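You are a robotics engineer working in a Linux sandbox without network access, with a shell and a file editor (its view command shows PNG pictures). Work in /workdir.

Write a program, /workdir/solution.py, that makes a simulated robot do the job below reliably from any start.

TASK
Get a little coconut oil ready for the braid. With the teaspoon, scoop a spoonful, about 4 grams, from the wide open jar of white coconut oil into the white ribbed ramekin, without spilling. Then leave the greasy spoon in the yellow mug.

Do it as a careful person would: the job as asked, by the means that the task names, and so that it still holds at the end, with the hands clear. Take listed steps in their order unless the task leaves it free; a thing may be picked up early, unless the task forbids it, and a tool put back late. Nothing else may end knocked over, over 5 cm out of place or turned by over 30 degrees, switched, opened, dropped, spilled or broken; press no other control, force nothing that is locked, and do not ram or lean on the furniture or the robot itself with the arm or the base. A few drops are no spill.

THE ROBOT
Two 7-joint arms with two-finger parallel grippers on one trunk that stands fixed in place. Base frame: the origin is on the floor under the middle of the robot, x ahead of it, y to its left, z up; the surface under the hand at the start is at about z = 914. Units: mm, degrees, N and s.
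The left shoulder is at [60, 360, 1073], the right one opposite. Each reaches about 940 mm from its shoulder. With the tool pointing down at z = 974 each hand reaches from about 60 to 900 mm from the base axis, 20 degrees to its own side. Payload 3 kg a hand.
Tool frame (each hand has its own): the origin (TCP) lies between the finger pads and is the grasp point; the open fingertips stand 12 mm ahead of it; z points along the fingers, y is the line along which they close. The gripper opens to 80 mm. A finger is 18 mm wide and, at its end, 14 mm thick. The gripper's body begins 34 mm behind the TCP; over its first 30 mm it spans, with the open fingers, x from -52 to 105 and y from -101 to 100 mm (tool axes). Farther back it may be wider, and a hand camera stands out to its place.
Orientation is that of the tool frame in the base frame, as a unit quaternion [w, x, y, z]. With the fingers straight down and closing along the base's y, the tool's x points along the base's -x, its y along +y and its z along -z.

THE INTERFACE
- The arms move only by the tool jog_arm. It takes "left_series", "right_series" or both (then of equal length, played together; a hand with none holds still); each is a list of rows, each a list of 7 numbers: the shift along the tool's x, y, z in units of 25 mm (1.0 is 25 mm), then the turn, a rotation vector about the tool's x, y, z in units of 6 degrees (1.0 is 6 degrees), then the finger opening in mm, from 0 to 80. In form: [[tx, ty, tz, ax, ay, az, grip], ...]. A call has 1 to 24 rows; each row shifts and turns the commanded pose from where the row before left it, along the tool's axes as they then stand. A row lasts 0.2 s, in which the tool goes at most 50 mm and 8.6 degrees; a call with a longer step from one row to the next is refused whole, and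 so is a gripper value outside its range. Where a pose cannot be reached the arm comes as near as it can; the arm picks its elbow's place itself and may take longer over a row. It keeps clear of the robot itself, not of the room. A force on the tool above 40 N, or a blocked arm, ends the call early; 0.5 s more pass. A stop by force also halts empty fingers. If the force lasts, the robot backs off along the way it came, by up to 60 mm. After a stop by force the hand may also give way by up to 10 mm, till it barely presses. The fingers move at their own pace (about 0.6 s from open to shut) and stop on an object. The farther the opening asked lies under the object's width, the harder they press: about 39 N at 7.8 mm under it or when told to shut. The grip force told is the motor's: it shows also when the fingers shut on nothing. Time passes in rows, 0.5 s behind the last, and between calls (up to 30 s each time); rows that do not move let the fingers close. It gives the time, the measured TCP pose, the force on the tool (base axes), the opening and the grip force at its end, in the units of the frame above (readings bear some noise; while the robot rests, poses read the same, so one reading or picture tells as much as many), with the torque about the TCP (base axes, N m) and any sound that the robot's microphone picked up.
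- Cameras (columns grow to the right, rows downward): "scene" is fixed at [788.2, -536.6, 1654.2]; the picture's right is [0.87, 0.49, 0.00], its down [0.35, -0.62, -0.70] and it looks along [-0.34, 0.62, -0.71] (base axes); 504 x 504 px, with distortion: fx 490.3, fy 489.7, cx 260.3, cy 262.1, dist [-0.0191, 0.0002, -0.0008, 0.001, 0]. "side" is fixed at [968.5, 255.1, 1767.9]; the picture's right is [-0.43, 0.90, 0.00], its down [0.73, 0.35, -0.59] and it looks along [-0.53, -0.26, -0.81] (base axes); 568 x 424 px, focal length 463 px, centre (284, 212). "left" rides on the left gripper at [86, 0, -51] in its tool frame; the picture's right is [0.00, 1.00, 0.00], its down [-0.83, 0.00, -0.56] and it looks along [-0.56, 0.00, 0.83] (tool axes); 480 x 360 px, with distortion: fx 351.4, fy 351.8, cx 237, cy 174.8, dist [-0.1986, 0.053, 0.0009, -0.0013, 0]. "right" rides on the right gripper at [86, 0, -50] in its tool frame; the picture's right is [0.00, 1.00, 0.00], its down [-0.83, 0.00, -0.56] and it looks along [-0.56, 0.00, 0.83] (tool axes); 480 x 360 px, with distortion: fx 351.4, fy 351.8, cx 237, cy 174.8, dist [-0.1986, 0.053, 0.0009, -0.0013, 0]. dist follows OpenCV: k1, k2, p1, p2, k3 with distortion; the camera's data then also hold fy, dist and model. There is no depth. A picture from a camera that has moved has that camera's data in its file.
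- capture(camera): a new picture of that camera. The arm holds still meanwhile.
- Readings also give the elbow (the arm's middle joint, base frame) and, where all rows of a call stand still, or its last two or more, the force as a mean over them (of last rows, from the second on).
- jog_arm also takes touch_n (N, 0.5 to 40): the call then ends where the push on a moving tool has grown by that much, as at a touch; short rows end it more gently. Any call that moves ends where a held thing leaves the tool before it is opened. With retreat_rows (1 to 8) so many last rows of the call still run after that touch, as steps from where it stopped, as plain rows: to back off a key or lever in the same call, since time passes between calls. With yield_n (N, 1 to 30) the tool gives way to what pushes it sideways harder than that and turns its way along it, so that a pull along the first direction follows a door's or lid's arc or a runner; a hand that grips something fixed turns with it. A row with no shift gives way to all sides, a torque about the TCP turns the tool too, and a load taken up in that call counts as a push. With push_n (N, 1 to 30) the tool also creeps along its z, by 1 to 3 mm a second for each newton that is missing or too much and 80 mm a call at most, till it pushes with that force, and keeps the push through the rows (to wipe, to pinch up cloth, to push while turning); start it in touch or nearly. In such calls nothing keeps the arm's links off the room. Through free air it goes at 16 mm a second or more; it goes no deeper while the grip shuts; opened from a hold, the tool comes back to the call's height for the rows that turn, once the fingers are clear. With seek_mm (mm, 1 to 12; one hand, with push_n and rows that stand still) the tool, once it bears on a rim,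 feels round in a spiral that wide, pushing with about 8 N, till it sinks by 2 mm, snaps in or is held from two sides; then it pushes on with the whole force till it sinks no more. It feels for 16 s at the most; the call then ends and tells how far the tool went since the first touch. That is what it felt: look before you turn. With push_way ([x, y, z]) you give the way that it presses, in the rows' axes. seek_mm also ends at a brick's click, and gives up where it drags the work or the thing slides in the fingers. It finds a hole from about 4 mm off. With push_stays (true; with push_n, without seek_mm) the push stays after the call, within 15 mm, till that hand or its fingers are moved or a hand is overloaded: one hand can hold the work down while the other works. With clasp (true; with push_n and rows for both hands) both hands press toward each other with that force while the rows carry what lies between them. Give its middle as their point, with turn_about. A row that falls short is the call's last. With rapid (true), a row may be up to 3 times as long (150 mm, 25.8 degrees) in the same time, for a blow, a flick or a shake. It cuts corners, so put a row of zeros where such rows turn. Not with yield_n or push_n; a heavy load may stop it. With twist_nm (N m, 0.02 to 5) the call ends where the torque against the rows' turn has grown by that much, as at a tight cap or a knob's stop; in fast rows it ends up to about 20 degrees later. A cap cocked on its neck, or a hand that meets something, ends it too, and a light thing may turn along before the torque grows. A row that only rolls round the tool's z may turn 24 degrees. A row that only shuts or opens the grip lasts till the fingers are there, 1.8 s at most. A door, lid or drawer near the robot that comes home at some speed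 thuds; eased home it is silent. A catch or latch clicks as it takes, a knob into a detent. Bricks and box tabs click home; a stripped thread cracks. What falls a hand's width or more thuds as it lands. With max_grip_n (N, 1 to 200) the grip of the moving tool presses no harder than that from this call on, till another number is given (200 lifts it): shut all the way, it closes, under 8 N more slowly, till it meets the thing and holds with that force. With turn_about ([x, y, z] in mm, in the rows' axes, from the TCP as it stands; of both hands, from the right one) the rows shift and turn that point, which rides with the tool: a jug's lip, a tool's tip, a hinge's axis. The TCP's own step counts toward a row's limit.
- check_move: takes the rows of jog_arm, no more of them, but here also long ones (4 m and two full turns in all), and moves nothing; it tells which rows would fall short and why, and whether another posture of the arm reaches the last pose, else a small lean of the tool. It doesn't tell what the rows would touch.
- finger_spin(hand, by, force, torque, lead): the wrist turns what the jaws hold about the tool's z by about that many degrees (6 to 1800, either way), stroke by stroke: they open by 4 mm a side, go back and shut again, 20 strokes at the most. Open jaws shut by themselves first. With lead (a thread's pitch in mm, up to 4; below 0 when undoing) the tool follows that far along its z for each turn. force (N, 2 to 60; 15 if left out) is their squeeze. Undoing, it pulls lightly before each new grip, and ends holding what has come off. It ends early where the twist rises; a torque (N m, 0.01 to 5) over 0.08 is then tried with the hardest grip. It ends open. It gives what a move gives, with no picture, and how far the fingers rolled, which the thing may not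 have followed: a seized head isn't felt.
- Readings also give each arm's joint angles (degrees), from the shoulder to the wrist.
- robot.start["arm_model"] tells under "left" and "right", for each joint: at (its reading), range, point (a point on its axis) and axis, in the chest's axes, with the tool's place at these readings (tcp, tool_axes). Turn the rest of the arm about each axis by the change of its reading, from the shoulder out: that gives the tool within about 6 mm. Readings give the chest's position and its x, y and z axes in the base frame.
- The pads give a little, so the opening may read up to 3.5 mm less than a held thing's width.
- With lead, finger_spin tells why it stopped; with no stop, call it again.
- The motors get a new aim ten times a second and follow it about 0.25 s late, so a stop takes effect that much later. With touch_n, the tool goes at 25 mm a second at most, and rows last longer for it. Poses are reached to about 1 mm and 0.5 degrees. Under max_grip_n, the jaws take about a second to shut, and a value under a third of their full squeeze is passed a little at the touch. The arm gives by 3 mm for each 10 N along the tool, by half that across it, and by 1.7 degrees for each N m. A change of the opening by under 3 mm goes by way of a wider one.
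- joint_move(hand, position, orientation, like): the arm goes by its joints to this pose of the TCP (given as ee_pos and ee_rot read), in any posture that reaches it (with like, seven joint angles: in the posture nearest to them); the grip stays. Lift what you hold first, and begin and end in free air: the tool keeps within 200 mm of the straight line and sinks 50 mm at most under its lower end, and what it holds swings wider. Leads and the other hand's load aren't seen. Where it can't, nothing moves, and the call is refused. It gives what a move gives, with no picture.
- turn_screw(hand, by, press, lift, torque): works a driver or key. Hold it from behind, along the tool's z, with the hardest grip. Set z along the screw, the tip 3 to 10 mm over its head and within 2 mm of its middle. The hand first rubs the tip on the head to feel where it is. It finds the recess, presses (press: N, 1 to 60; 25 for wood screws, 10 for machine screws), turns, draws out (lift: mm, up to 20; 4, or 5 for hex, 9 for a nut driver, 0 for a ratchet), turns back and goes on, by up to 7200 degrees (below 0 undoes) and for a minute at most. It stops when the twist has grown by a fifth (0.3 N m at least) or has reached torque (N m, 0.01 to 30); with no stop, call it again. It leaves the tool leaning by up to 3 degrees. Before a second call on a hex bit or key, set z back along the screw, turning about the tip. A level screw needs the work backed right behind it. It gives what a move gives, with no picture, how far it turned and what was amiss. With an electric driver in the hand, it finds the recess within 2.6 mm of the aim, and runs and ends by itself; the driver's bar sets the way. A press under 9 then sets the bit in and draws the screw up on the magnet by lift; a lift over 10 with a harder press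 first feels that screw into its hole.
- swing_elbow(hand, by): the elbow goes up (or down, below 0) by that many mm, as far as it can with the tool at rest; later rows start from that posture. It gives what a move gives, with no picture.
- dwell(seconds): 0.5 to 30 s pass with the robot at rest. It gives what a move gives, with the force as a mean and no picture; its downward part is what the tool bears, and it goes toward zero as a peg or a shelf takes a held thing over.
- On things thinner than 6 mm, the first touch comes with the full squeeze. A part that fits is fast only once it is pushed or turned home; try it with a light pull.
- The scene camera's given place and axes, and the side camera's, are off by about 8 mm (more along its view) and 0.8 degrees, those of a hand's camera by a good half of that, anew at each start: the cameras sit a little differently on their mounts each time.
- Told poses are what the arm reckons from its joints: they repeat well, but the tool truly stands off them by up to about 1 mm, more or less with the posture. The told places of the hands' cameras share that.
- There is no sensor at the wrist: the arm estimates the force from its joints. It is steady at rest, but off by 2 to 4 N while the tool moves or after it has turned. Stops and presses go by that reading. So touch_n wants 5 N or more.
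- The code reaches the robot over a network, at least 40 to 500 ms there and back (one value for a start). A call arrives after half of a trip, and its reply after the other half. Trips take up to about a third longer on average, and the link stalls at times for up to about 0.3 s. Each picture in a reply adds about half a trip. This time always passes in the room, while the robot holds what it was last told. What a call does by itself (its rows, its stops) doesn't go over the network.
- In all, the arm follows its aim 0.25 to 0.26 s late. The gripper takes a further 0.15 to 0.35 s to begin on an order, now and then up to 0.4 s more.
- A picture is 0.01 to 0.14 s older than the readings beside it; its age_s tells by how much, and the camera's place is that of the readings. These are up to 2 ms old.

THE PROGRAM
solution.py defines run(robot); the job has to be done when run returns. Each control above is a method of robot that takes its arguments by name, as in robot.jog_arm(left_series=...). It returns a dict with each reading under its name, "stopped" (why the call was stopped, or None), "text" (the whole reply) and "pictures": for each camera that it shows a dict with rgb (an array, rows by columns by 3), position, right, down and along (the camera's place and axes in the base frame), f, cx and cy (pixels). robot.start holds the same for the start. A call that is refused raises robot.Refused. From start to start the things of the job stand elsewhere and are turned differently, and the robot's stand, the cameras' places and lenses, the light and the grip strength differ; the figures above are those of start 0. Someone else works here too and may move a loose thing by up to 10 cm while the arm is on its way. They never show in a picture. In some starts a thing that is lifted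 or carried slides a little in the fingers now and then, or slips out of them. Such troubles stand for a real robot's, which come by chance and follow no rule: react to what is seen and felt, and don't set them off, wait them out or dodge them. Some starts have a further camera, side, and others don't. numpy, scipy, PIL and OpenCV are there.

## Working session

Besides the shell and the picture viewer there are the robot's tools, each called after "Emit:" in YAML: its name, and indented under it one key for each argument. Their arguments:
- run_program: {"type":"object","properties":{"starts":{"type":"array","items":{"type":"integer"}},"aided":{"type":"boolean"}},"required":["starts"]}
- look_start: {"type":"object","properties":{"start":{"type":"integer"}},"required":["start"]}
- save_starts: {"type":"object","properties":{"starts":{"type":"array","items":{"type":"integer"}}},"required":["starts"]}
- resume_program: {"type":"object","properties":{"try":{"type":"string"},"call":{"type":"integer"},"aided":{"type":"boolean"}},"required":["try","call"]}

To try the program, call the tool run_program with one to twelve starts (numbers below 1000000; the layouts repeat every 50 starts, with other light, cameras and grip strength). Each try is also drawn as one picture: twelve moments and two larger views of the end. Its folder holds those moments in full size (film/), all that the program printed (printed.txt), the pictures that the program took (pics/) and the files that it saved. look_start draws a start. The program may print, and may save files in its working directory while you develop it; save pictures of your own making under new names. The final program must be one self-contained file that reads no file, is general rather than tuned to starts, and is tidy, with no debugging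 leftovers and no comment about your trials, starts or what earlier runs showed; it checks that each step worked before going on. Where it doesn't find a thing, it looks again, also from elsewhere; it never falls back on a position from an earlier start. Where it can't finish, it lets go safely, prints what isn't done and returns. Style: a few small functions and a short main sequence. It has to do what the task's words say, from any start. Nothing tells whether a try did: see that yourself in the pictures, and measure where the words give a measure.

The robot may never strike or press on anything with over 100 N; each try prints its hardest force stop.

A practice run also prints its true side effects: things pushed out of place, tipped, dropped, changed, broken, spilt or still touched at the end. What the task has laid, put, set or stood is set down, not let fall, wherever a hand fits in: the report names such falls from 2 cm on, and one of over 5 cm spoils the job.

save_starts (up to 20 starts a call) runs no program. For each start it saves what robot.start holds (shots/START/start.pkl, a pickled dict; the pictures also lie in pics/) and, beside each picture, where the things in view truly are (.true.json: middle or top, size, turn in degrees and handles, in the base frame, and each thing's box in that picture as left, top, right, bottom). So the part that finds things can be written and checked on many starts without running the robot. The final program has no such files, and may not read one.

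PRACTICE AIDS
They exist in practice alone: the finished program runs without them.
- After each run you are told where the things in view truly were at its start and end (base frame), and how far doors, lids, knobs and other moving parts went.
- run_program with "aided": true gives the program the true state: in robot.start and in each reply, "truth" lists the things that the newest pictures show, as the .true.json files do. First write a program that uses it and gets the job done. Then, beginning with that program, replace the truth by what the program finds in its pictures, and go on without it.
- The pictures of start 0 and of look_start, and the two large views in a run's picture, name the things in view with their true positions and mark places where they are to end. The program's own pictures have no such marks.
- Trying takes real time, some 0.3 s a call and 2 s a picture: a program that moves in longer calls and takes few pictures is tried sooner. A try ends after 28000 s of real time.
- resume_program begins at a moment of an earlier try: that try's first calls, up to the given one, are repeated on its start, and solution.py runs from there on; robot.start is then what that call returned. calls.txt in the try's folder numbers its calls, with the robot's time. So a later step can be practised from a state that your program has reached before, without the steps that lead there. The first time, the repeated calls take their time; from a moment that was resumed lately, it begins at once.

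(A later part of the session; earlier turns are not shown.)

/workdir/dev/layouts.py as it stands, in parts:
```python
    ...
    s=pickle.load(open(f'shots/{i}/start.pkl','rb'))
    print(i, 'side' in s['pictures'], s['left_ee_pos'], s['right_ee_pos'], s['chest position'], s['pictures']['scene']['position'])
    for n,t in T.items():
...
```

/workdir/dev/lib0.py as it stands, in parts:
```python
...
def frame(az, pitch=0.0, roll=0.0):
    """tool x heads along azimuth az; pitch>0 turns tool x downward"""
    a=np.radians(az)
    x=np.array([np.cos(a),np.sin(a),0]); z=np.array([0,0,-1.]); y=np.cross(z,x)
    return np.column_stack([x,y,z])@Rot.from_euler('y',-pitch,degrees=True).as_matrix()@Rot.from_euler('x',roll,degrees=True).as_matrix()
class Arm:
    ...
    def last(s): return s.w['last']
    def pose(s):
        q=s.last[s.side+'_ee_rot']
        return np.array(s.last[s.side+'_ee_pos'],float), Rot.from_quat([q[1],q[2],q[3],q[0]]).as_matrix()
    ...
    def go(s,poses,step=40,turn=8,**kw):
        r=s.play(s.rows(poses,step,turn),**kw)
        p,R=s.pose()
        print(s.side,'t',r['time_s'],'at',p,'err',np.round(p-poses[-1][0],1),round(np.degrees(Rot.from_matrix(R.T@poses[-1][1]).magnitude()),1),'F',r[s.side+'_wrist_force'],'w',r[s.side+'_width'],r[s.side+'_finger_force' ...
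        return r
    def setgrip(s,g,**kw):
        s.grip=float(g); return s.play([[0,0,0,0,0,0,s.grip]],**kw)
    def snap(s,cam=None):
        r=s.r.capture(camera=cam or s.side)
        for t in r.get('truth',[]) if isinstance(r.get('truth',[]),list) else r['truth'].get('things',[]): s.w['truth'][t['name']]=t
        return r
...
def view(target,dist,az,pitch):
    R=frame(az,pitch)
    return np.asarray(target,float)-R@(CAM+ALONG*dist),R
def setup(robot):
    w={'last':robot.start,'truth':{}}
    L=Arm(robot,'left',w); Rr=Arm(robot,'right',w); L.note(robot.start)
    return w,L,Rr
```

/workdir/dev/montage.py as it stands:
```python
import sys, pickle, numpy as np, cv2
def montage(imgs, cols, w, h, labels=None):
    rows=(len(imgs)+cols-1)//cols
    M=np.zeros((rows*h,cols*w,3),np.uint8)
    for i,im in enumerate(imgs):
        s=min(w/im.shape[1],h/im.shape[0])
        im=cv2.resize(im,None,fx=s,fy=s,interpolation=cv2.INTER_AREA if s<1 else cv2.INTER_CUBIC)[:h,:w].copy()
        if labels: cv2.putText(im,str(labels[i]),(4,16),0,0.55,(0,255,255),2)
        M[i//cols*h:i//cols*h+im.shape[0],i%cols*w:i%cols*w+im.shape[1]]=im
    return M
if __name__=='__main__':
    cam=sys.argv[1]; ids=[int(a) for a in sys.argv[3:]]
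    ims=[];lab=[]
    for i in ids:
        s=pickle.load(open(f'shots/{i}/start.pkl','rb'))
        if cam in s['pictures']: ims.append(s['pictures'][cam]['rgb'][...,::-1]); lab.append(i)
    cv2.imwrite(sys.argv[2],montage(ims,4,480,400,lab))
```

View /workdir/runs/002_start0/film.png

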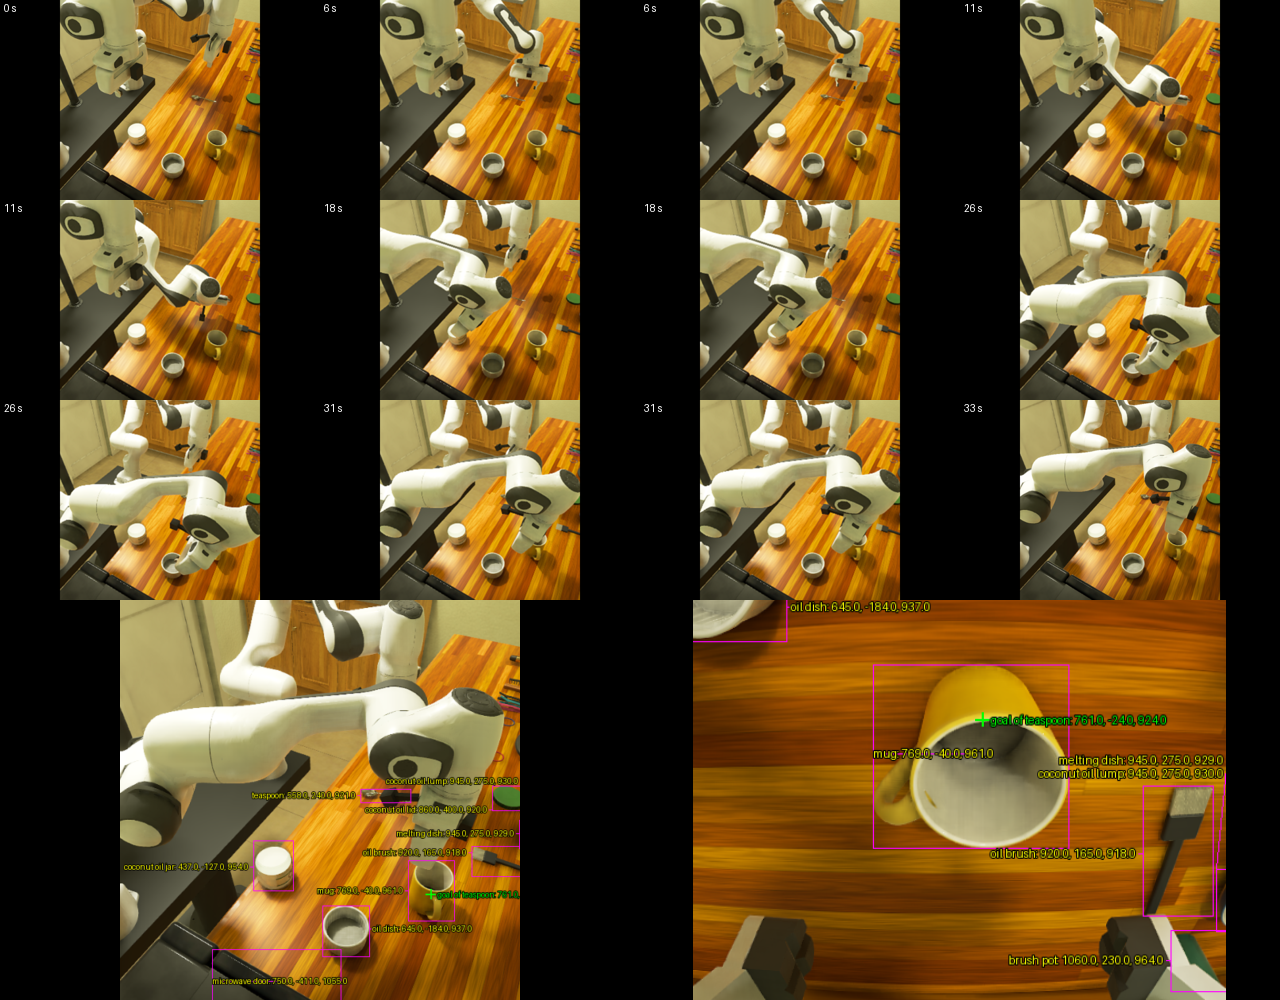

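```bash
cd /workdir; cat > dev/mp.py <<'E'
import sys,cv2,os
sys.path.insert(0,'dev')
from montage import montage
out=sys.argv[1]; cols=int(sys.argv[2]); sc=float(sys.argv[3]); fs=sys.argv[4:]
cv2.imwrite(out,montage([cv2.imread(f) for f in fs],cols,int(480*sc),int(360*sc),[(f.split('/')[1]+' ' if f.startswith('runs') else '')+os.path.basename(f)[:-4] for f in fs]))
E
python3 dev/mp.py tmp/m.png 4 1 $(ls runs/002_start0/pics/*.png | grep -v 000_)
```

```text
(no output)
```

View /workdir/tmp/m.png

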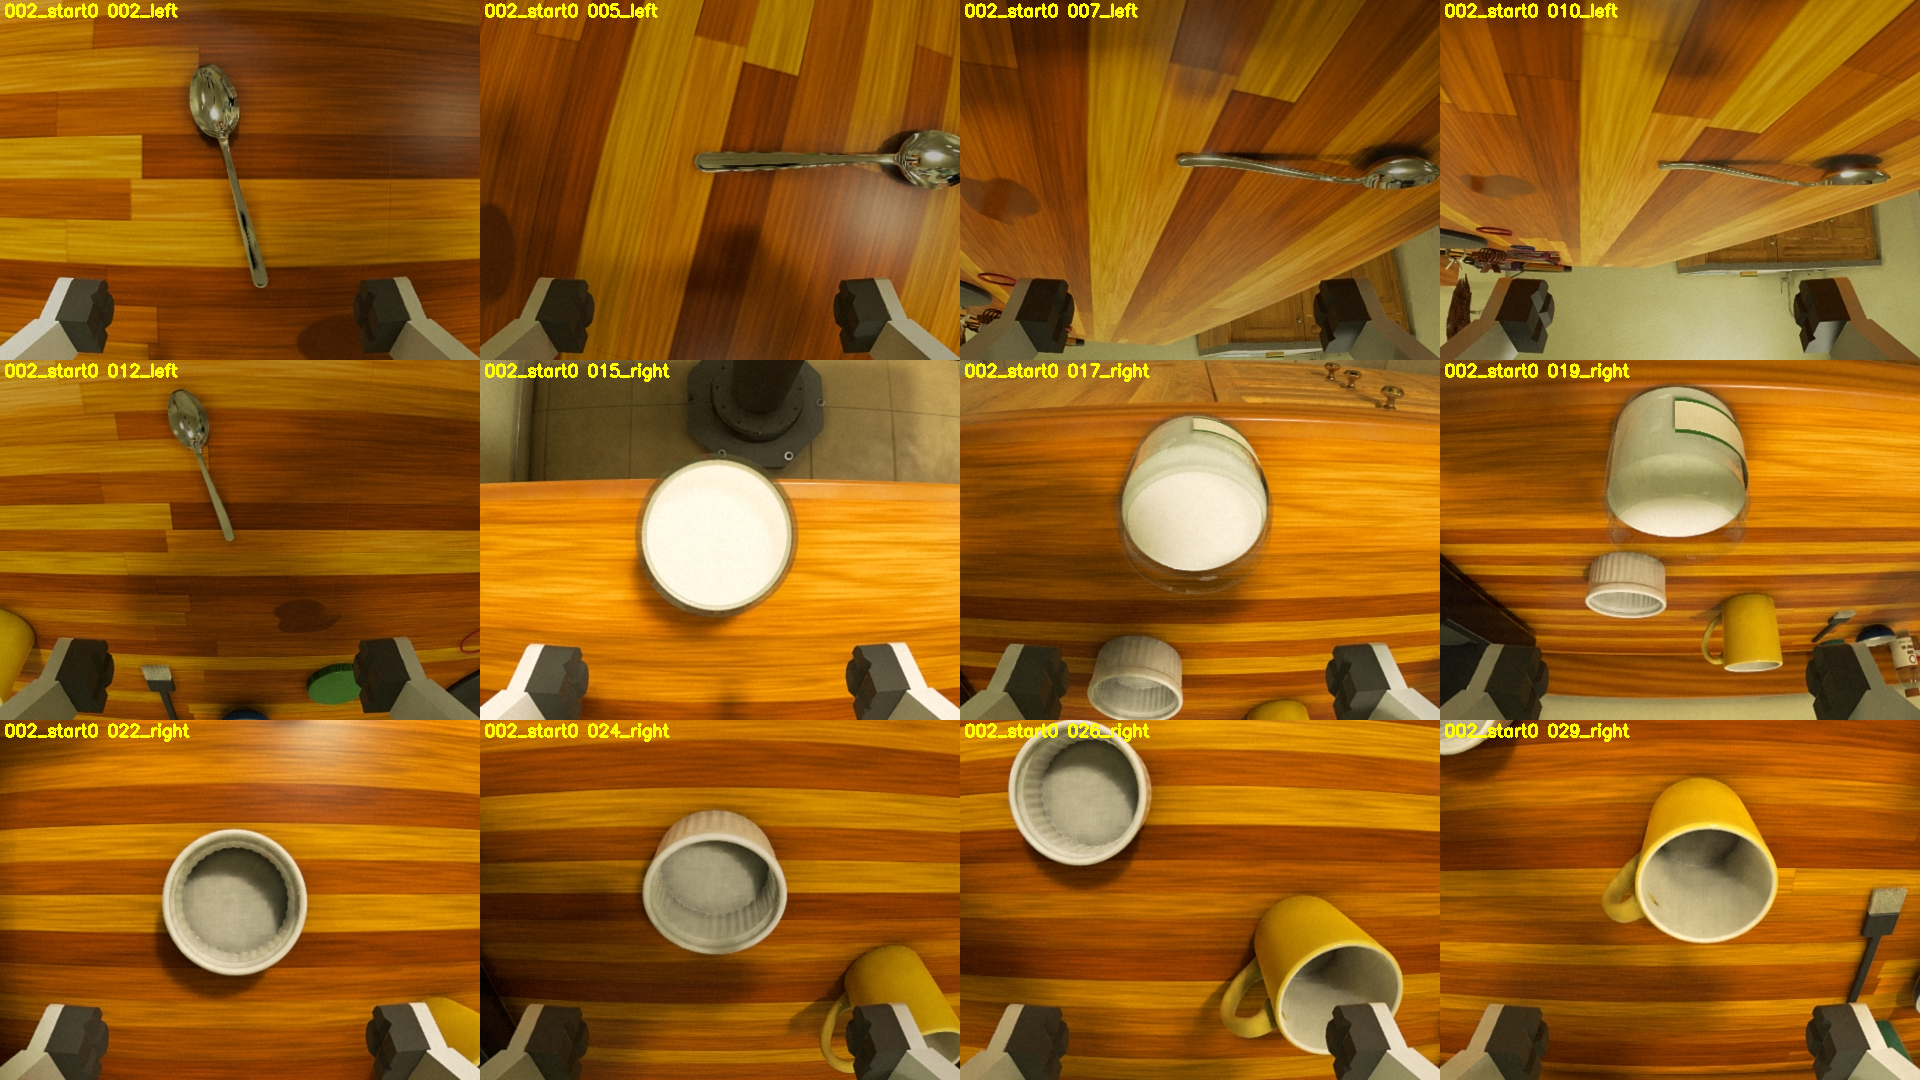

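```bash
cd /workdir; cat > dev/cam.py <<'E'
import numpy as np, cv2, json
def load(path):
    c=json.load(open(path[:-4]+'.json'))
    for k in ('position','right','down','along','dist'):
        if k in c: c[k]=np.array(c[k],float)
    c['rgb']=cv2.imread(path)[...,::-1].copy()
    return c
def project(c,P):
    P=np.asarray(P,float); d=P-c['position']
    z=d@c['along']; x=d@c['right']/z; y=d@c['down']/z
    k1,k2,p1,p2,k3=c.get('dist',np.zeros(5))
    r=x*x+y*y; g=1+r*(k1+r*(k2+r*k3))
    return np.stack([c['cx']+c['f']*(x*g+2*p1*x*y+p2*(r+2*x*x)),c['cy']+c.get('fy',c['f'])*(y*g+2*p2*x*y+p1*(r+2*y*y))],-1)
def plane(c,o,u,v,ur,vr,s=4,grid=10):
    U,V=np.meshgrid(np.arange(ur[0],ur[1],1/s),np.arange(vr[1],vr[0],-1/s))
    px=project(c,np.asarray(o,float)+U[...,None]*np.asarray(u,float)+V[...,None]*np.asarray(v,float)).astype(np.float32)
    im=cv2.remap(c['rgb'][...,::-1],px[...,0],px[...,1],cv2.INTER_CUBIC)
    if grid:
        g=im.copy()
        for a in range(int(np.ceil(ur[0]/grid))*grid,int(ur[1]),grid):
            x=int((a-ur[0])*s); cv2.line(g,(x,0),(x,im.shape[0]),(255,255,0),1); cv2.putText(im,str(a),(x+1,10),0,0.35,(255,255,255),1)
        for a in range(int(np.ceil(vr[0]/grid))*grid,int(vr[1]),grid):
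            y=int((vr[1]-a)*s); cv2.line(g,(0,y),(im.shape[1],y),(255,255,0),1); cv2.putText(im,str(a),(1,y-1),0,0.35,(255,255,255),1)
        im=cv2.addWeighted(im,0.7,g,0.3,0)
    return im
E
cat > tmp/a.py <<'E'
import sys; sys.path.insert(0,'dev')
from cam import *
d='runs/002_start0/pics/'
a=np.radians(-165); u=np.array([np.cos(a),np.sin(a),0]); v=np.array([-u[1],u[0],0])
ims=[plane(load(d+'002_left.png'),[614,263,922],u,v,(-80,80),(-20,20),7),plane(load(d+'005_left.png'),[558,240,922],u,v,(-80,80),(-20,20),7)]
for n in('007','010'): ims.append(plane(load(d+n+'_left.png'),[558,240,914],u,[0,0,1],(-80,80),(-10,25),7))
cv2.imwrite('tmp/a.png',np.vstack(ims))
ims=[plane(load(d+n+'_right.png'),[437,-127,914],[0,1,0],[0,0,1],(-55,55),(-20,130),5) for n in('017','019')]
ims+=[plane(load(d+n+'_right.png'),[437,-127,z],[0,1,0],[1,0,0],(-55,55),(-75,75),5) for n,z in(('015',976),('017',994))]
cv2.imwrite('tmp/b.png',np.hstack(ims))
E
python3 tmp/a.py
```

```text
(no output)
```

View /workdir/tmp/a.png

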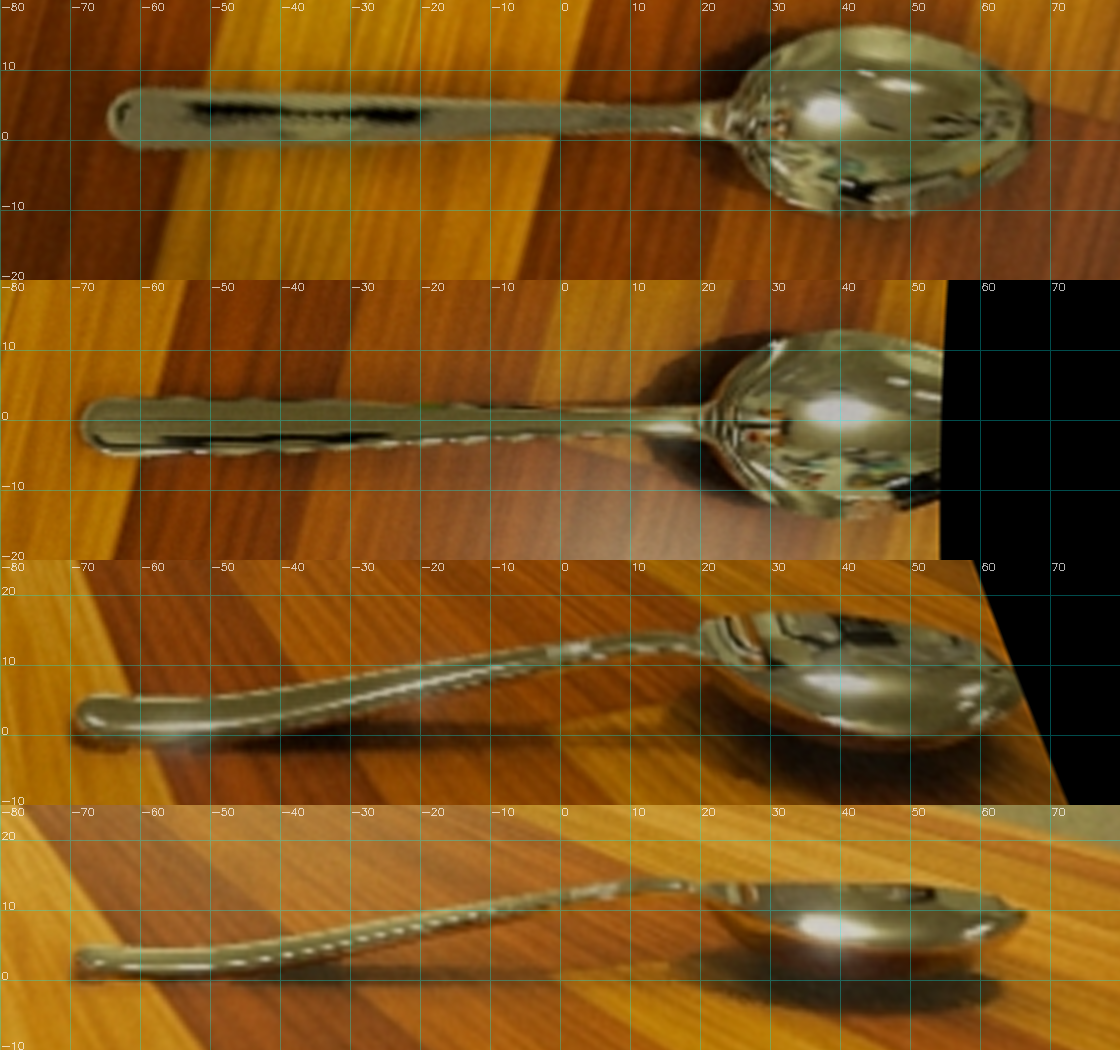

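View /workdir/tmp/b.png

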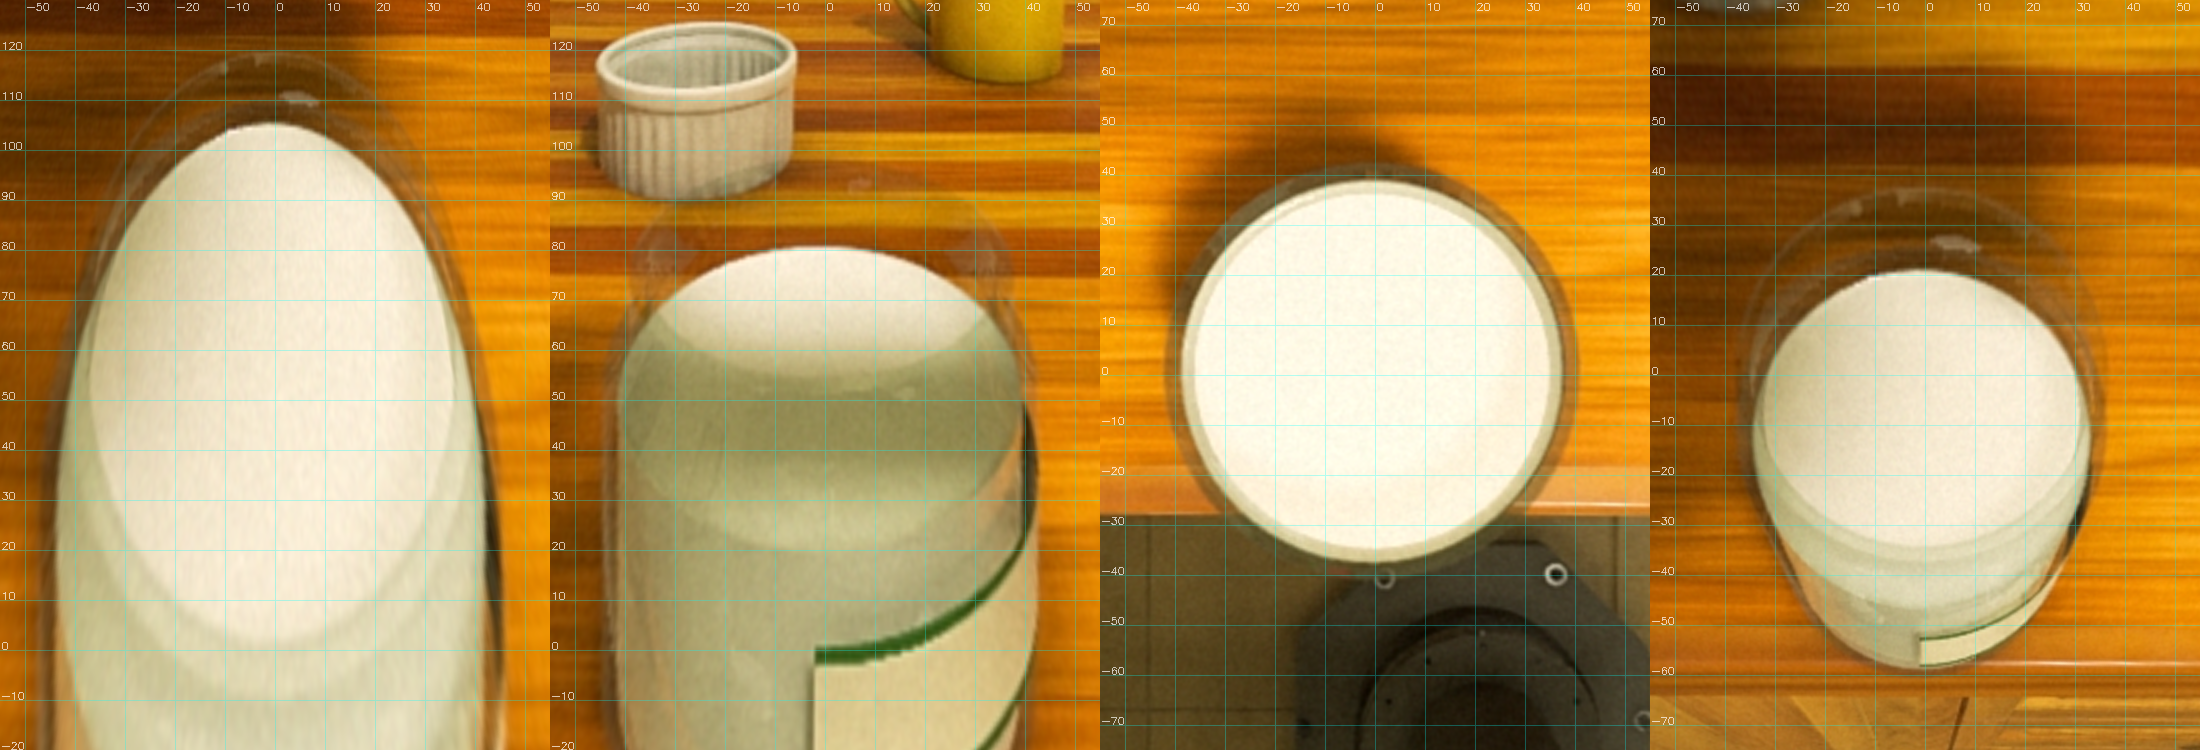

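```bash
cd /workdir; cat >> dev/lib0.py <<'E'
TILT=20
GR=np.array([-32.1,0,-15.4])   # TCP in spoon frame (x to bowl, z down)
TIP=np.array([68,0,-9.]); BOWL=np.array([44,0,-8.])
def sp_pose(point,at,az,pitch,roll=0):
    S=frame(az,pitch,roll)
    return np.asarray(at,float)+S@(GR-point), S@Rot.from_euler('y',TILT,degrees=True).as_matrix()
def show(w,names=('teaspoon','coconut oil jar','oil dish')):
    for n,t in w['truth'].items():
        if n in names or ('oil' in n and n not in ('oil brush','coconut oil lid','coconut oil lump','coconut oil jar','oil dish')): print('   ',t)
E
cat > dev/e2.py <<'E'
def run(robot):
    w,L,R=setup(robot)
    T=w['truth']
    for i in range(3):
        sp=np.array(T['teaspoon']['centre']); sp[2]=914; az=T['teaspoon']['yaw']
        L.grip=30.
        L.go([sp_pose(np.zeros(3),sp+[0,0,40],az,0)]); L.snap()
    L.go([sp_pose(np.zeros(3),sp,az,0)],step=8,touch_n=6); L.snap()
    L.setgrip(0); L.snap(); show(w,('teaspoon',))
    L.go([sp_pose(np.zeros(3),sp+[0,0,200],az,0)],step=20); L.snap(); show(w,('teaspoon',))
    jar=np.array(T['coconut oil jar']['centre'])
    R.go([view(jar+[0,0,30],260,-90,0)])
    L.go([sp_pose(np.zeros(3),sp+[0,0,200],a,0) for a in (120,40,-45)])
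    jar[2]=0
    h=np.array([np.cos(np.radians(-45)),np.sin(np.radians(-45)),0])
    L.go([sp_pose(TIP,jar+[0,0,1060],-45,30),sp_pose(TIP,jar-8*h+[0,0,1010],-45,55)]); L.snap(); R.snap(); show(w)
E
cat dev/lib0.py dev/e2.py > solution.py
```

```text
(no output)
```

Emit:
run_program:
  starts: [0]
  aided: true

```text
start 0: the program ran to its end; ended at 30 s after 18 calls; force stops 0; side effects: none; picture: runs/003_start0/film.png
truly, at the start (base frame, mm): teaspoon middle [614.0, 263.0, 921.0], turned -166.0 degrees; coconut oil jar middle [437.0, -127.0, 954.0], turned 156.0 degrees; oil dish middle [645.0, -184.0, 937.0], turned 72.0 degrees; mug middle [769.0, -40.0, 961.0], turned -62.0 degrees; pizza key middle [503.0, -398.0, 1092.0], slid to -0.0 (shut 0.0, open 2.0); popcorn key middle [545.0, -398.0, 1092.0], slid to -0.0 (shut 0.0, open 2.0); plate key middle [524.0, -398.0, 1078.0], slid to -0.0 (shut 0.0, open 2.0); drink key middle [545.0, -398.0, 1078.0], slid to -0.0 (shut 0.0, open 2.0); melt key middle [502.0, -398.0, 1064.0], slid to -0.0 (shut 0.0, open 2.0); soften key middle [524.0, -398.0, 1064.0], slid to -0.0 (shut 0.0, open 2.0); one minute key middle [502.0, -398.0, 1050.0], slid to -0.0 (shut 0.0, open 2.0); reheat key middle [545.0, -398.0, 1064.0], slid to -0.0 (shut 0.0, open 2.0); thirty second key middle [524.0, -398.0, 1050.0], slid to -0.0 (shut 0.0, open 2.0); ten second key middle [545.0, -398.0, 1050.0], slid to -0.0 (shut 0.0, open 2.0); three key middle [502.0, -398.0, 1030.0], slid to -0.0 (shut 0.0, open 2.0); two key middle [523.0, -398.0, 1030.0], slid to -0.0 (shut 0.0, open 2.0)
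truly, at the end (base frame, mm): teaspoon middle [674.0, 365.0, 921.0], turned -157.0 degrees; coconut oil jar middle [437.0, -127.0, 954.0], turned 156.0 degrees; oil dish middle [645.0, -184.0, 937.0], turned 72.0 degrees; mug middle [769.0, -40.0, 961.0], turned -62.0 degrees; pizza key middle [503.0, -398.0, 1092.0], slid to -0.0 (shut 0.0, open 2.0); popcorn key middle [545.0, -398.0, 1092.0], slid to -0.0 (shut 0.0, open 2.0); drink key middle [545.0, -398.0, 1078.0], slid to -0.0 (shut 0.0, open 2.0); stop key middle [544.0, -398.0, 985.0], slid to -0.0 (shut 0.0, open 2.0); door release button middle [523.0, -396.0, 956.0], slid to -0.0 (shut 0.0, open 5.0); microwave door middle [750.0, -411.0, 1055.0], turned to -0.0 degrees (shut 0.0, open 100.0)
truly, parts that move: pizza key slides from 0 (shut) to 2 (open) mm: -0 at the start, -0 to -0 on the way, -0 at the end; popcorn key slides from 0 (shut) to 2 (open) mm: -0 at the start, -0 to -0 on the way, -0 at the end; plate key slides from 0 (shut) to 2 (open) mm: -0 at the start, -0 to -0 on the way, -0 at the end; drink key slides from 0 (shut) to 2 (open) mm: -0 at the start, -0 to -0 on the way, -0 at the end; melt key slides from 0 (shut) to 2 (open) mm: -0 at the start, -0 to -0 on the way, -0 at the end; soften key slides from 0 (shut) to 2 (open) mm: -0 at the start, -0 to -0 on the way, -0 at the end; one minute key slides from 0 (shut) to 2 (open) mm: -0 at the start, -0 to -0 on the way, -0 at the end; reheat key slides from 0 (shut) to 2 (open) mm: -0 at the start, -0 to -0 on the way, -0 at the end
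left t 2.1 at [644.9 271.2 970. ] err [-0.2  0.4  0.6] 0.4 F [1.1, -1.1, 1.9] w 30.0 0.1 q [5.7, 24.4, 0.8, 97.6, 7.0, 76.9, 17.8]
left t 3.6 at [640.9 333.4 969.4] err [ 0.4 -0.7  0. ] 0.2 F [1.0, -1.7, 1.7] w 30.0 0.0 q [2.2, 23.0, -1.1, 99.7, 4.9, 76.7, 10.2]
left t 5.1 at [638.6 356.2 969.5] err [-0.5  0.4  0.1] 0.3 F [0.8, -1.7, 1.1] w 30.0 0.0 q [1.0, 22.6, -2.2, 100.3, 5.1, 76.7, 10.9]
left t 7.8 at [639.1 356.1 928.4] err [-0.   0.3 -1. ] 0.3 F [-0.1, 0.4, 0.2] w 30.0 0.0 q [1.0, 25.6, -2.1, 102.1, 5.3, 71.9, 10.5]
    {'name': 'teaspoon', 'centre': [608.0, 348.0, 921.0], 'size': [140.0, 29.0, 14.0], 'yaw': -166.0, 'tilt': 3, 'foot_top_z': [913.0, 929.0], 'handles': [[626.0, 353.0, 921.0]]}
STOP stopped in row 10 (left hand): the held thing left the tool; the commanded pose is now the measured one
left t 12.7 at [ 639.2  355.8 1085.3] err [  0.1   0.  -44.1] 0.5 F [-1.7, -0.1, 1.6] w 0.0 29.4 q [0.7, 17.4, -2.1, 90.6, 4.9, 91.2, 11.4]
    {'name': 'teaspoon', 'centre': [674.0, 365.0, 921.0], 'size': [140.0, 29.0, 14.0], 'yaw': -157.0, 'tilt': 13, 'foot_top_z': [911.0, 932.0], 'handles': [[692.0, 373.0, 921.0]]}
right t 16.2 at [ 437.3 -186.3 1148.6] err [0.3 0.1 0.1] 0.5 F [-0.7, 2.4, -0.4] w 80.0 0.0 q [29.3, -26.0, -3.8, 133.5, -1.9, 72.4, -64.2]
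left t 24.2 at [ 584.7  371.  1129.2] err [-0.6  0.3 -0.2] 0.1 F [-5.0, 2.8, -6.8] w 0.0 29.3 q [69.7, -36.4, -65.6, 127.8, -24.6, 54.5, -208.5]
left t 28.7 at [ 377.9  -68.4 1113.5] err [-16.6  16.1  17.8] 24.0 F [-5.0, 2.8, -6.3] w 0.0 29.5 q [154.9, -21.8, -92.3, 106.4, -18.5, 84.2, -156.8]
    {'name': 'teaspoon', 'centre': [674.0, 365.0, 921.0], 'size': [140.0, 29.0, 14.0], 'yaw': -157.0, 'tilt': 13, 'foot_top_z': [911.0, 932.0], 'handles': [[692.0, 373.0, 921.0]]}
    {'name': 'coconut oil jar', 'centre': [437.0, -127.0, 954.0], 'size': [84.0, 84.0, 80.0], 'yaw': 156.0, 'tilt': 0, 'foot_top_z': [914.0, 994.0]}
    {'name': 'oil dish', 'centre': [645.0, -184.0, 937.0], 'size': [90.0, 88.0, 46.0], 'yaw': 72.0, 'tilt': 0, 'foot_top_z': [914.0, 960.0]}
```

```bash
cd /workdir; python3 dev/mp.py tmp/m.png 4 0.9 $(ls runs/003_start0/pics/*.png | grep -v 000_); cat runs/003_start0/calls.txt
```

```text
1 2.1 s jog_arm
2 2.4 s capture
3 3.6 s jog_arm
4 3.9 s capture
5 5.1 s jog_arm
6 5.3 s capture
7 7.8 s jog_arm
8 8.1 s capture
9 9.6 s jog_arm
10 9.8 s capture
11 12.7 s jog_arm
12 12.9 s capture
13 16.2 s jog_arm
14 21.8 s jog_arm
15 24.2 s jog_arm
16 28.7 s jog_arm
17 29.0 s capture
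18 29.4 s capture
```

View /workdir/tmp/m.png

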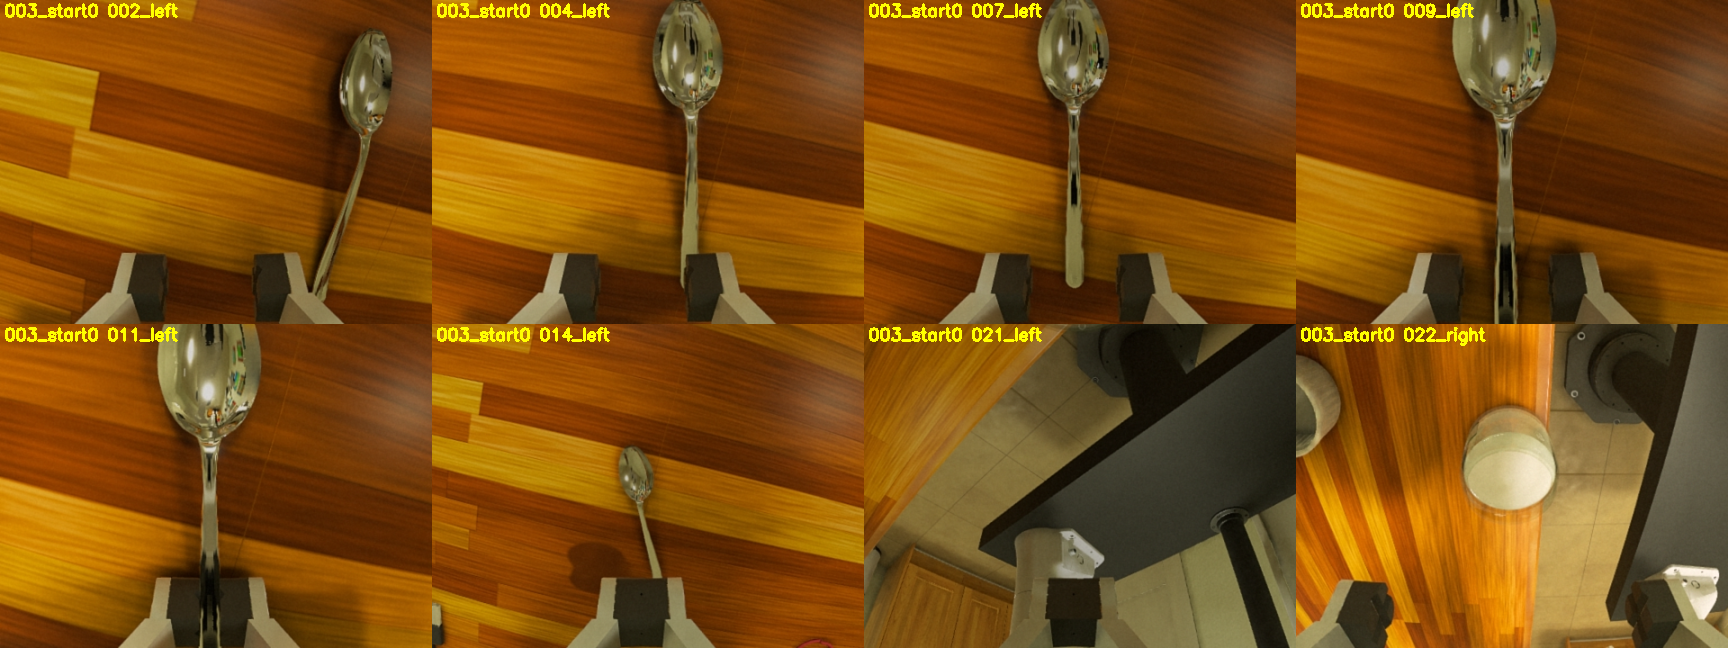

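```bash
cd /workdir; cat > dev/e3.py <<'E'
def run(robot):
    w,L,R=setup(robot)
    T=w['truth']
    print(robot.start['text'])
    p,Rm=L.pose()
    for i in range(1,11):
        r=L.go([(p+[0,0,20*i],Rm)],step=20)
        print(T['teaspoon'])
    L.snap(); show(w,('teaspoon',))
E
cat dev/lib0.py dev/e3.py > solution.py
```

```text
(no output)
```

Emit:
resume_program:
  try: "003_start0"
  call: 9
  aided: true

```text
start 0: the program ran to its end; ended at 21 s after 11 calls; force stops 0; side effects: none; picture: runs/004_start0/film.png
truly, at the start (base frame, mm): teaspoon middle [614.0, 263.0, 921.0], turned -166.0 degrees; coconut oil jar middle [437.0, -127.0, 954.0], turned 156.0 degrees; oil dish middle [645.0, -184.0, 937.0], turned 72.0 degrees; mug middle [769.0, -40.0, 961.0], turned -62.0 degrees; pizza key middle [503.0, -398.0, 1092.0], slid to -0.0 (shut 0.0, open 2.0); popcorn key middle [545.0, -398.0, 1092.0], slid to -0.0 (shut 0.0, open 2.0); plate key middle [524.0, -398.0, 1078.0], slid to -0.0 (shut 0.0, open 2.0); drink key middle [545.0, -398.0, 1078.0], slid to -0.0 (shut 0.0, open 2.0); melt key middle [502.0, -398.0, 1064.0], slid to -0.0 (shut 0.0, open 2.0); soften key middle [524.0, -398.0, 1064.0], slid to -0.0 (shut 0.0, open 2.0); one minute key middle [502.0, -398.0, 1050.0], slid to -0.0 (shut 0.0, open 2.0); reheat key middle [545.0, -398.0, 1064.0], slid to -0.0 (shut 0.0, open 2.0); thirty second key middle [524.0, -398.0, 1050.0], slid to -0.0 (shut 0.0, open 2.0); ten second key middle [545.0, -398.0, 1050.0], slid to -0.0 (shut 0.0, open 2.0); three key middle [502.0, -398.0, 1030.0], slid to -0.0 (shut 0.0, open 2.0); two key middle [523.0, -398.0, 1030.0], slid to -0.0 (shut 0.0, open 2.0)
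truly, at the end (base frame, mm): teaspoon middle [638.0, 362.0, 921.0], turned -165.0 degrees; coconut oil jar middle [437.0, -127.0, 954.0], turned 156.0 degrees; oil dish middle [645.0, -184.0, 937.0], turned 72.0 degrees; mug middle [769.0, -40.0, 961.0], turned -62.0 degrees; pizza key middle [503.0, -398.0, 1092.0], slid to -0.0 (shut 0.0, open 2.0); popcorn key middle [545.0, -398.0, 1092.0], slid to -0.0 (shut 0.0, open 2.0); coconut oil lid middle [860.0, 400.0, 920.0], turned 180.0 degrees; plate key middle [524.0, -398.0, 1078.0], slid to -0.0 (shut 0.0, open 2.0); drink key middle [545.0, -398.0, 1078.0], slid to -0.0 (shut 0.0, open 2.0); melt key middle [502.0, -398.0, 1064.0], slid to -0.0 (shut 0.0, open 2.0); soften key middle [524.0, -398.0, 1064.0], slid to -0.0 (shut 0.0, open 2.0); reheat key middle [545.0, -398.0, 1064.0], slid to -0.0 (shut 0.0, open 2.0); one minute key middle [502.0, -398.0, 1050.0], slid to -0.0 (shut 0.0, open 2.0); thirty second key middle [524.0, -398.0, 1050.0], slid to -0.0 (shut 0.0, open 2.0); ten second key middle [545.0, -398.0, 1050.0], slid to -0.0 (shut 0.0, open 2.0); three key middle [502.0, -398.0, 1030.0], slid to -0.0 (shut 0.0, open 2.0)
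truly, parts that move: pizza key slides from 0 (shut) to 2 (open) mm: -0 at the start, -0 to -0 on the way, -0 at the end; popcorn key slides from 0 (shut) to 2 (open) mm: -0 at the start, -0 to -0 on the way, -0 at the end; plate key slides from 0 (shut) to 2 (open) mm: -0 at the start, -0 to -0 on the way, -0 at the end; drink key slides from 0 (shut) to 2 (open) mm: -0 at the start, -0 to -0 on the way, -0 at the end; melt key slides from 0 (shut) to 2 (open) mm: -0 at the start, -0 to -0 on the way, -0 at the end; soften key slides from 0 (shut) to 2 (open) mm: -0 at the start, -0 to -0 on the way, -0 at the end; one minute key slides from 0 (shut) to 2 (open) mm: -0 at the start, -0 to -0 on the way, -0 at the end; reheat key slides from 0 (shut) to 2 (open) mm: -0 at the start, -0 to -0 on the way, -0 at the end
6.0, 353.0, 980.0]]}
left t 13.8 at [ 638.6  355.5 1008.2] err [-0.3 -0.3 -0.4] 0.1 F [-1.6, 0.1, -0.2] w 0.0 29.6 q [1.0, 20.2, -2.2, 98.0, 4.9, 81.3, 11.4]
{'name': 'teaspoon', 'centre': [637.0, 362.0, 923.0], 'size': [140.0, 29.0, 14.0], 'yaw': -165.0, 'tilt': 18, 'foot_top_z': [909.0, 936.0], 'handles': [[656.0, 367.0, 923.0]]}
STOP stopped in row 2 (left hand): the held thing left the tool; the commanded pose is now the measured one
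left t 14.8 at [ 638.2  355.5 1008.9] err [ -0.7  -0.3 -19.7] 0.0 F [-1.2, 0.6, 0.1] w 0.0 29.0 q [1.0, 20.2, -2.2, 97.9, 4.9, 81.4, 11.4]
{'name': 'teaspoon', 'centre': [638.0, 362.0, 921.0], 'size': [140.0, 29.0, 14.0], 'yaw': -165.0, 'tilt': 18, 'foot_top_z': [910.0, 933.0], 'handles': [[656.0, 367.0, 921.0]]}
left t 15.9 at [ 639.2  356.  1049.2] err [0.3 0.2 0.6] 0.1 F [-2.1, 1.3, -0.3] w 0.0 29.4 q [0.9, 18.5, -2.2, 94.3, 4.7, 86.5, 11.7]
{'name': 'teaspoon', 'centre': [638.0, 362.0, 921.0], 'size': [140.0, 29.0, 14.0], 'yaw': -165.0, 'tilt': 18, 'foot_top_z': [910.0, 933.0], 'handles': [[656.0, 367.0, 921.0]]}
left t 16.9 at [ 638.8  355.6 1068.3] err [-0.1 -0.2 -0.3] 0.0 F [-1.2, -0.4, -0.6] w 0.0 29.1 q [0.9, 17.9, -2.2, 92.5, 4.7, 89.1, 11.9]
{'name': 'teaspoon', 'centre': [638.0, 362.0, 921.0], 'size': [140.0, 29.0, 14.0], 'yaw': -165.0, 'tilt': 18, 'foot_top_z': [910.0, 933.0], 'handles': [[656.0, 367.0, 921.0]]}
left t 18.1 at [ 639.   355.2 1089. ] err [ 0.1 -0.6  0.4] 0.1 F [-2.0, 0.2, 0.3] w 0.0 28.8 q [0.8, 17.4, -2.2, 90.1, 4.7, 91.9, 12.1]
{'name': 'teaspoon', 'centre': [638.0, 362.0, 921.0], 'size': [140.0, 29.0, 14.0], 'yaw': -165.0, 'tilt': 18, 'foot_top_z': [910.0, 933.0], 'handles': [[656.0, 367.0, 921.0]]}
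left t 19.0 at [ 639.2  356.2 1107.5] err [ 0.3  0.4 -1.1] 0.0 F [-1.5, 0.6, -0.7] w 0.0 28.8 q [0.8, 17.3, -2.2, 87.6, 4.7, 94.6, 12.2]
{'name': 'teaspoon', 'centre': [638.0, 362.0, 921.0], 'size': [140.0, 29.0, 14.0], 'yaw': -165.0, 'tilt': 18, 'foot_top_z': [910.0, 933.0], 'handles': [[656.0, 367.0, 921.0]]}
left t 20.2 at [ 638.5  356.1 1129.1] err [-0.4  0.3  0.5] 0.1 F [-1.4, -0.3, -1.3] w 0.0 29.3 q [0.7, 17.0, -2.2, 84.9, 4.7, 97.5, 12.5]
{'name': 'teaspoon', 'centre': [638.0, 362.0, 921.0], 'size': [140.0, 29.0, 14.0], 'yaw': -165.0, 'tilt': 18, 'foot_top_z': [910.0, 933.0], 'handles': [[656.0, 367.0, 921.0]]}
    {'name': 'teaspoon', 'centre': [638.0, 362.0, 921.0], 'size': [140.0, 29.0, 14.0], 'yaw': -165.0, 'tilt': 18, 'foot_top_z': [910.0, 933.0], 'handles': [[656.0, 367.0, 921.0]]}
```

```bash
cd /workdir; head -32 runs/004_start0/printed.txt | cut -c1-250
```

```text
time_s: 9.6
left_ee_pos: [638.9, 355.8, 928.6]
left_ee_rot: [-0.172, -0.121, 0.977, -0.019]
left_wrist_force: [-0.3, 0.3, 0.2]
left_mean force: [-0.17, 0.3, 0.38]
left_moment: [0.01, 0.0, 0.09]
left_width: 6.6
left_finger_force: 39.2
left_joint angles: [1.0, 25.6, -2.1, 102.1, 5.3, 71.9, 10.5]
left_elbow: [271.0, 359.0, 1322.1]
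right_ee_pos: [457.8, -161.0, 1262.9]
right_ee_rot: [-0.001, 0.001, 1.0, 0.0]
right_wrist_force: [-0.6, -0.5, -0.4]
right_mean force: [-0.66, -0.52, -0.33]
right_moment: [0.08, -0.02, -0.03]
right_width: 80.0
right_finger_force: 0.0
right_joint angles: [15.6, -20.0, 8.8, 111.4, 3.0, 88.5, 23.9]
right_elbow: [26.1, -356.0, 1398.1]
left joints allow a turn about the tool's z of: [230.0, -140.0]
chest position: [-0.0, 0.1, 1073.0]
chest axes: [[1.0, 0.0, 0.0], [0.0, 1.0, 0.0], [0.0, 0.0, 1.0]]
left t 10.5 at [639.3 355.9 948.3] err [ 0.4  0.1 -0.3] 0.2 F [-1.4, 1.2, -0.2] w 6.6 39.1 q [1.0, 24.1, -2.1, 101.3, 5.1, 74.2, 10.8]
{'name': 'teaspoon', 'centre': [608.0, 348.0, 941.0], 'size': [140.0, 29.0, 14.0], 'yaw': -166.0, 'tilt': 3, 'foot_top_z': [933.0, 949.0], 'handles': [[627.0, 353.0, 941.0]]}
left t 11.7 at [639.2 355.9 969.3] err [0.3 0.1 0.7] 0.5 F [-0.9, 0.3, -1.0] w 6.4 39.0 q [0.8, 22.5, -2.1, 100.6, 5.4, 76.3, 10.6]
{'name': 'teaspoon', 'centre': [608.0, 348.0, 962.0], 'size': [140.0, 29.0, 14.0], 'yaw': -166.0, 'tilt': 3, 'foot_top_z': [954.0, 970.0], 'handles': [[627.0, 353.0, 962.0]]}
left t 12.6 at [639.  355.8 988.3] err [ 0.1  0.  -0.3] 0.1 F [-1.2, 0.4, 0.0] w 6.4 38.9 q [1.0, 21.4, -2.2, 99.3, 5.0, 78.8, 11.2]
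{'name': 'teaspoon', 'centre': [607.0, 348.0, 981.0], 'size': [140.0, 29.0, 14.0], 'yaw': -166.0, 'tilt': 3, 'foot_top_z': [973.0, 989.0], 'handles': [[626.0, 353.0, 980.0]]}
left t 13.8 at [ 638.6  355.5 1008.2] err [-0.3 -0.3 -0.4] 0.1 F [-1.6, 0.1, -0.2] w 0.0 29.6 q [1.0, 20.2, -2.2, 98.0, 4.9, 81.3, 11.4]
{'name': 'teaspoon', 'centre': [637.0, 362.0, 923.0], 'size': [140.0, 29.0, 14.0], 'yaw': -165.0, 'tilt': 18, 'foot_top_z': [909.0, 936.0], 'handles': [[656.0, 367.0, 923.0]]}
STOP stopped in row 2 (left hand): the held thing left the tool; the commanded pose is now the measured one
left t 14.8 at [ 638.2  355.5 1008.9] err [ -0.7  -0.3 -19.7] 0.0 F [-1.2, 0.6, 0.1] w 0.0 29.0 q [1.0, 20.2, -2.2, 97.9, 4.9, 81.4, 11.4]
```

```bash
cd /workdir; cat > dev/e2.py <<'E'
def run(robot):
    w,L,R=setup(robot)
    T=w['truth']
    for k in range(4):
        for i in range(3):
            sp=np.array(T['teaspoon']['centre']); sp[2]=914; az=T['teaspoon']['yaw']
            L.grip=30.
            L.go([sp_pose(np.zeros(3),sp+[0,0,40],az,0)]); L.snap()
        L.go([sp_pose(np.zeros(3),sp,az,0)],step=8,touch_n=6)
        L.setgrip(0); L.snap(); show(w,('teaspoon',))
        L.go([sp_pose(np.zeros(3),sp+[0,0,200],az,0)],step=20); L.snap(); show(w,('teaspoon',))
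        if L.last['left_width']>3: break
    jar=np.array(T['coconut oil jar']['centre'])
    R.go([view(jar+[0,0,30],300,-110,25)])
    jar[2]=0
    A=-125
    h=np.array([np.cos(np.radians(A)),np.sin(np.radians(A)),0])
    L.go([sp_pose(TIP,jar+[0,0,1060],A,30),sp_pose(TIP,jar-8*h+[0,0,1010],A,55)]); L.snap(); R.snap(); show(w)
E
cat dev/lib0.py dev/e2.py > solution.py
```

```text
(no output)
```

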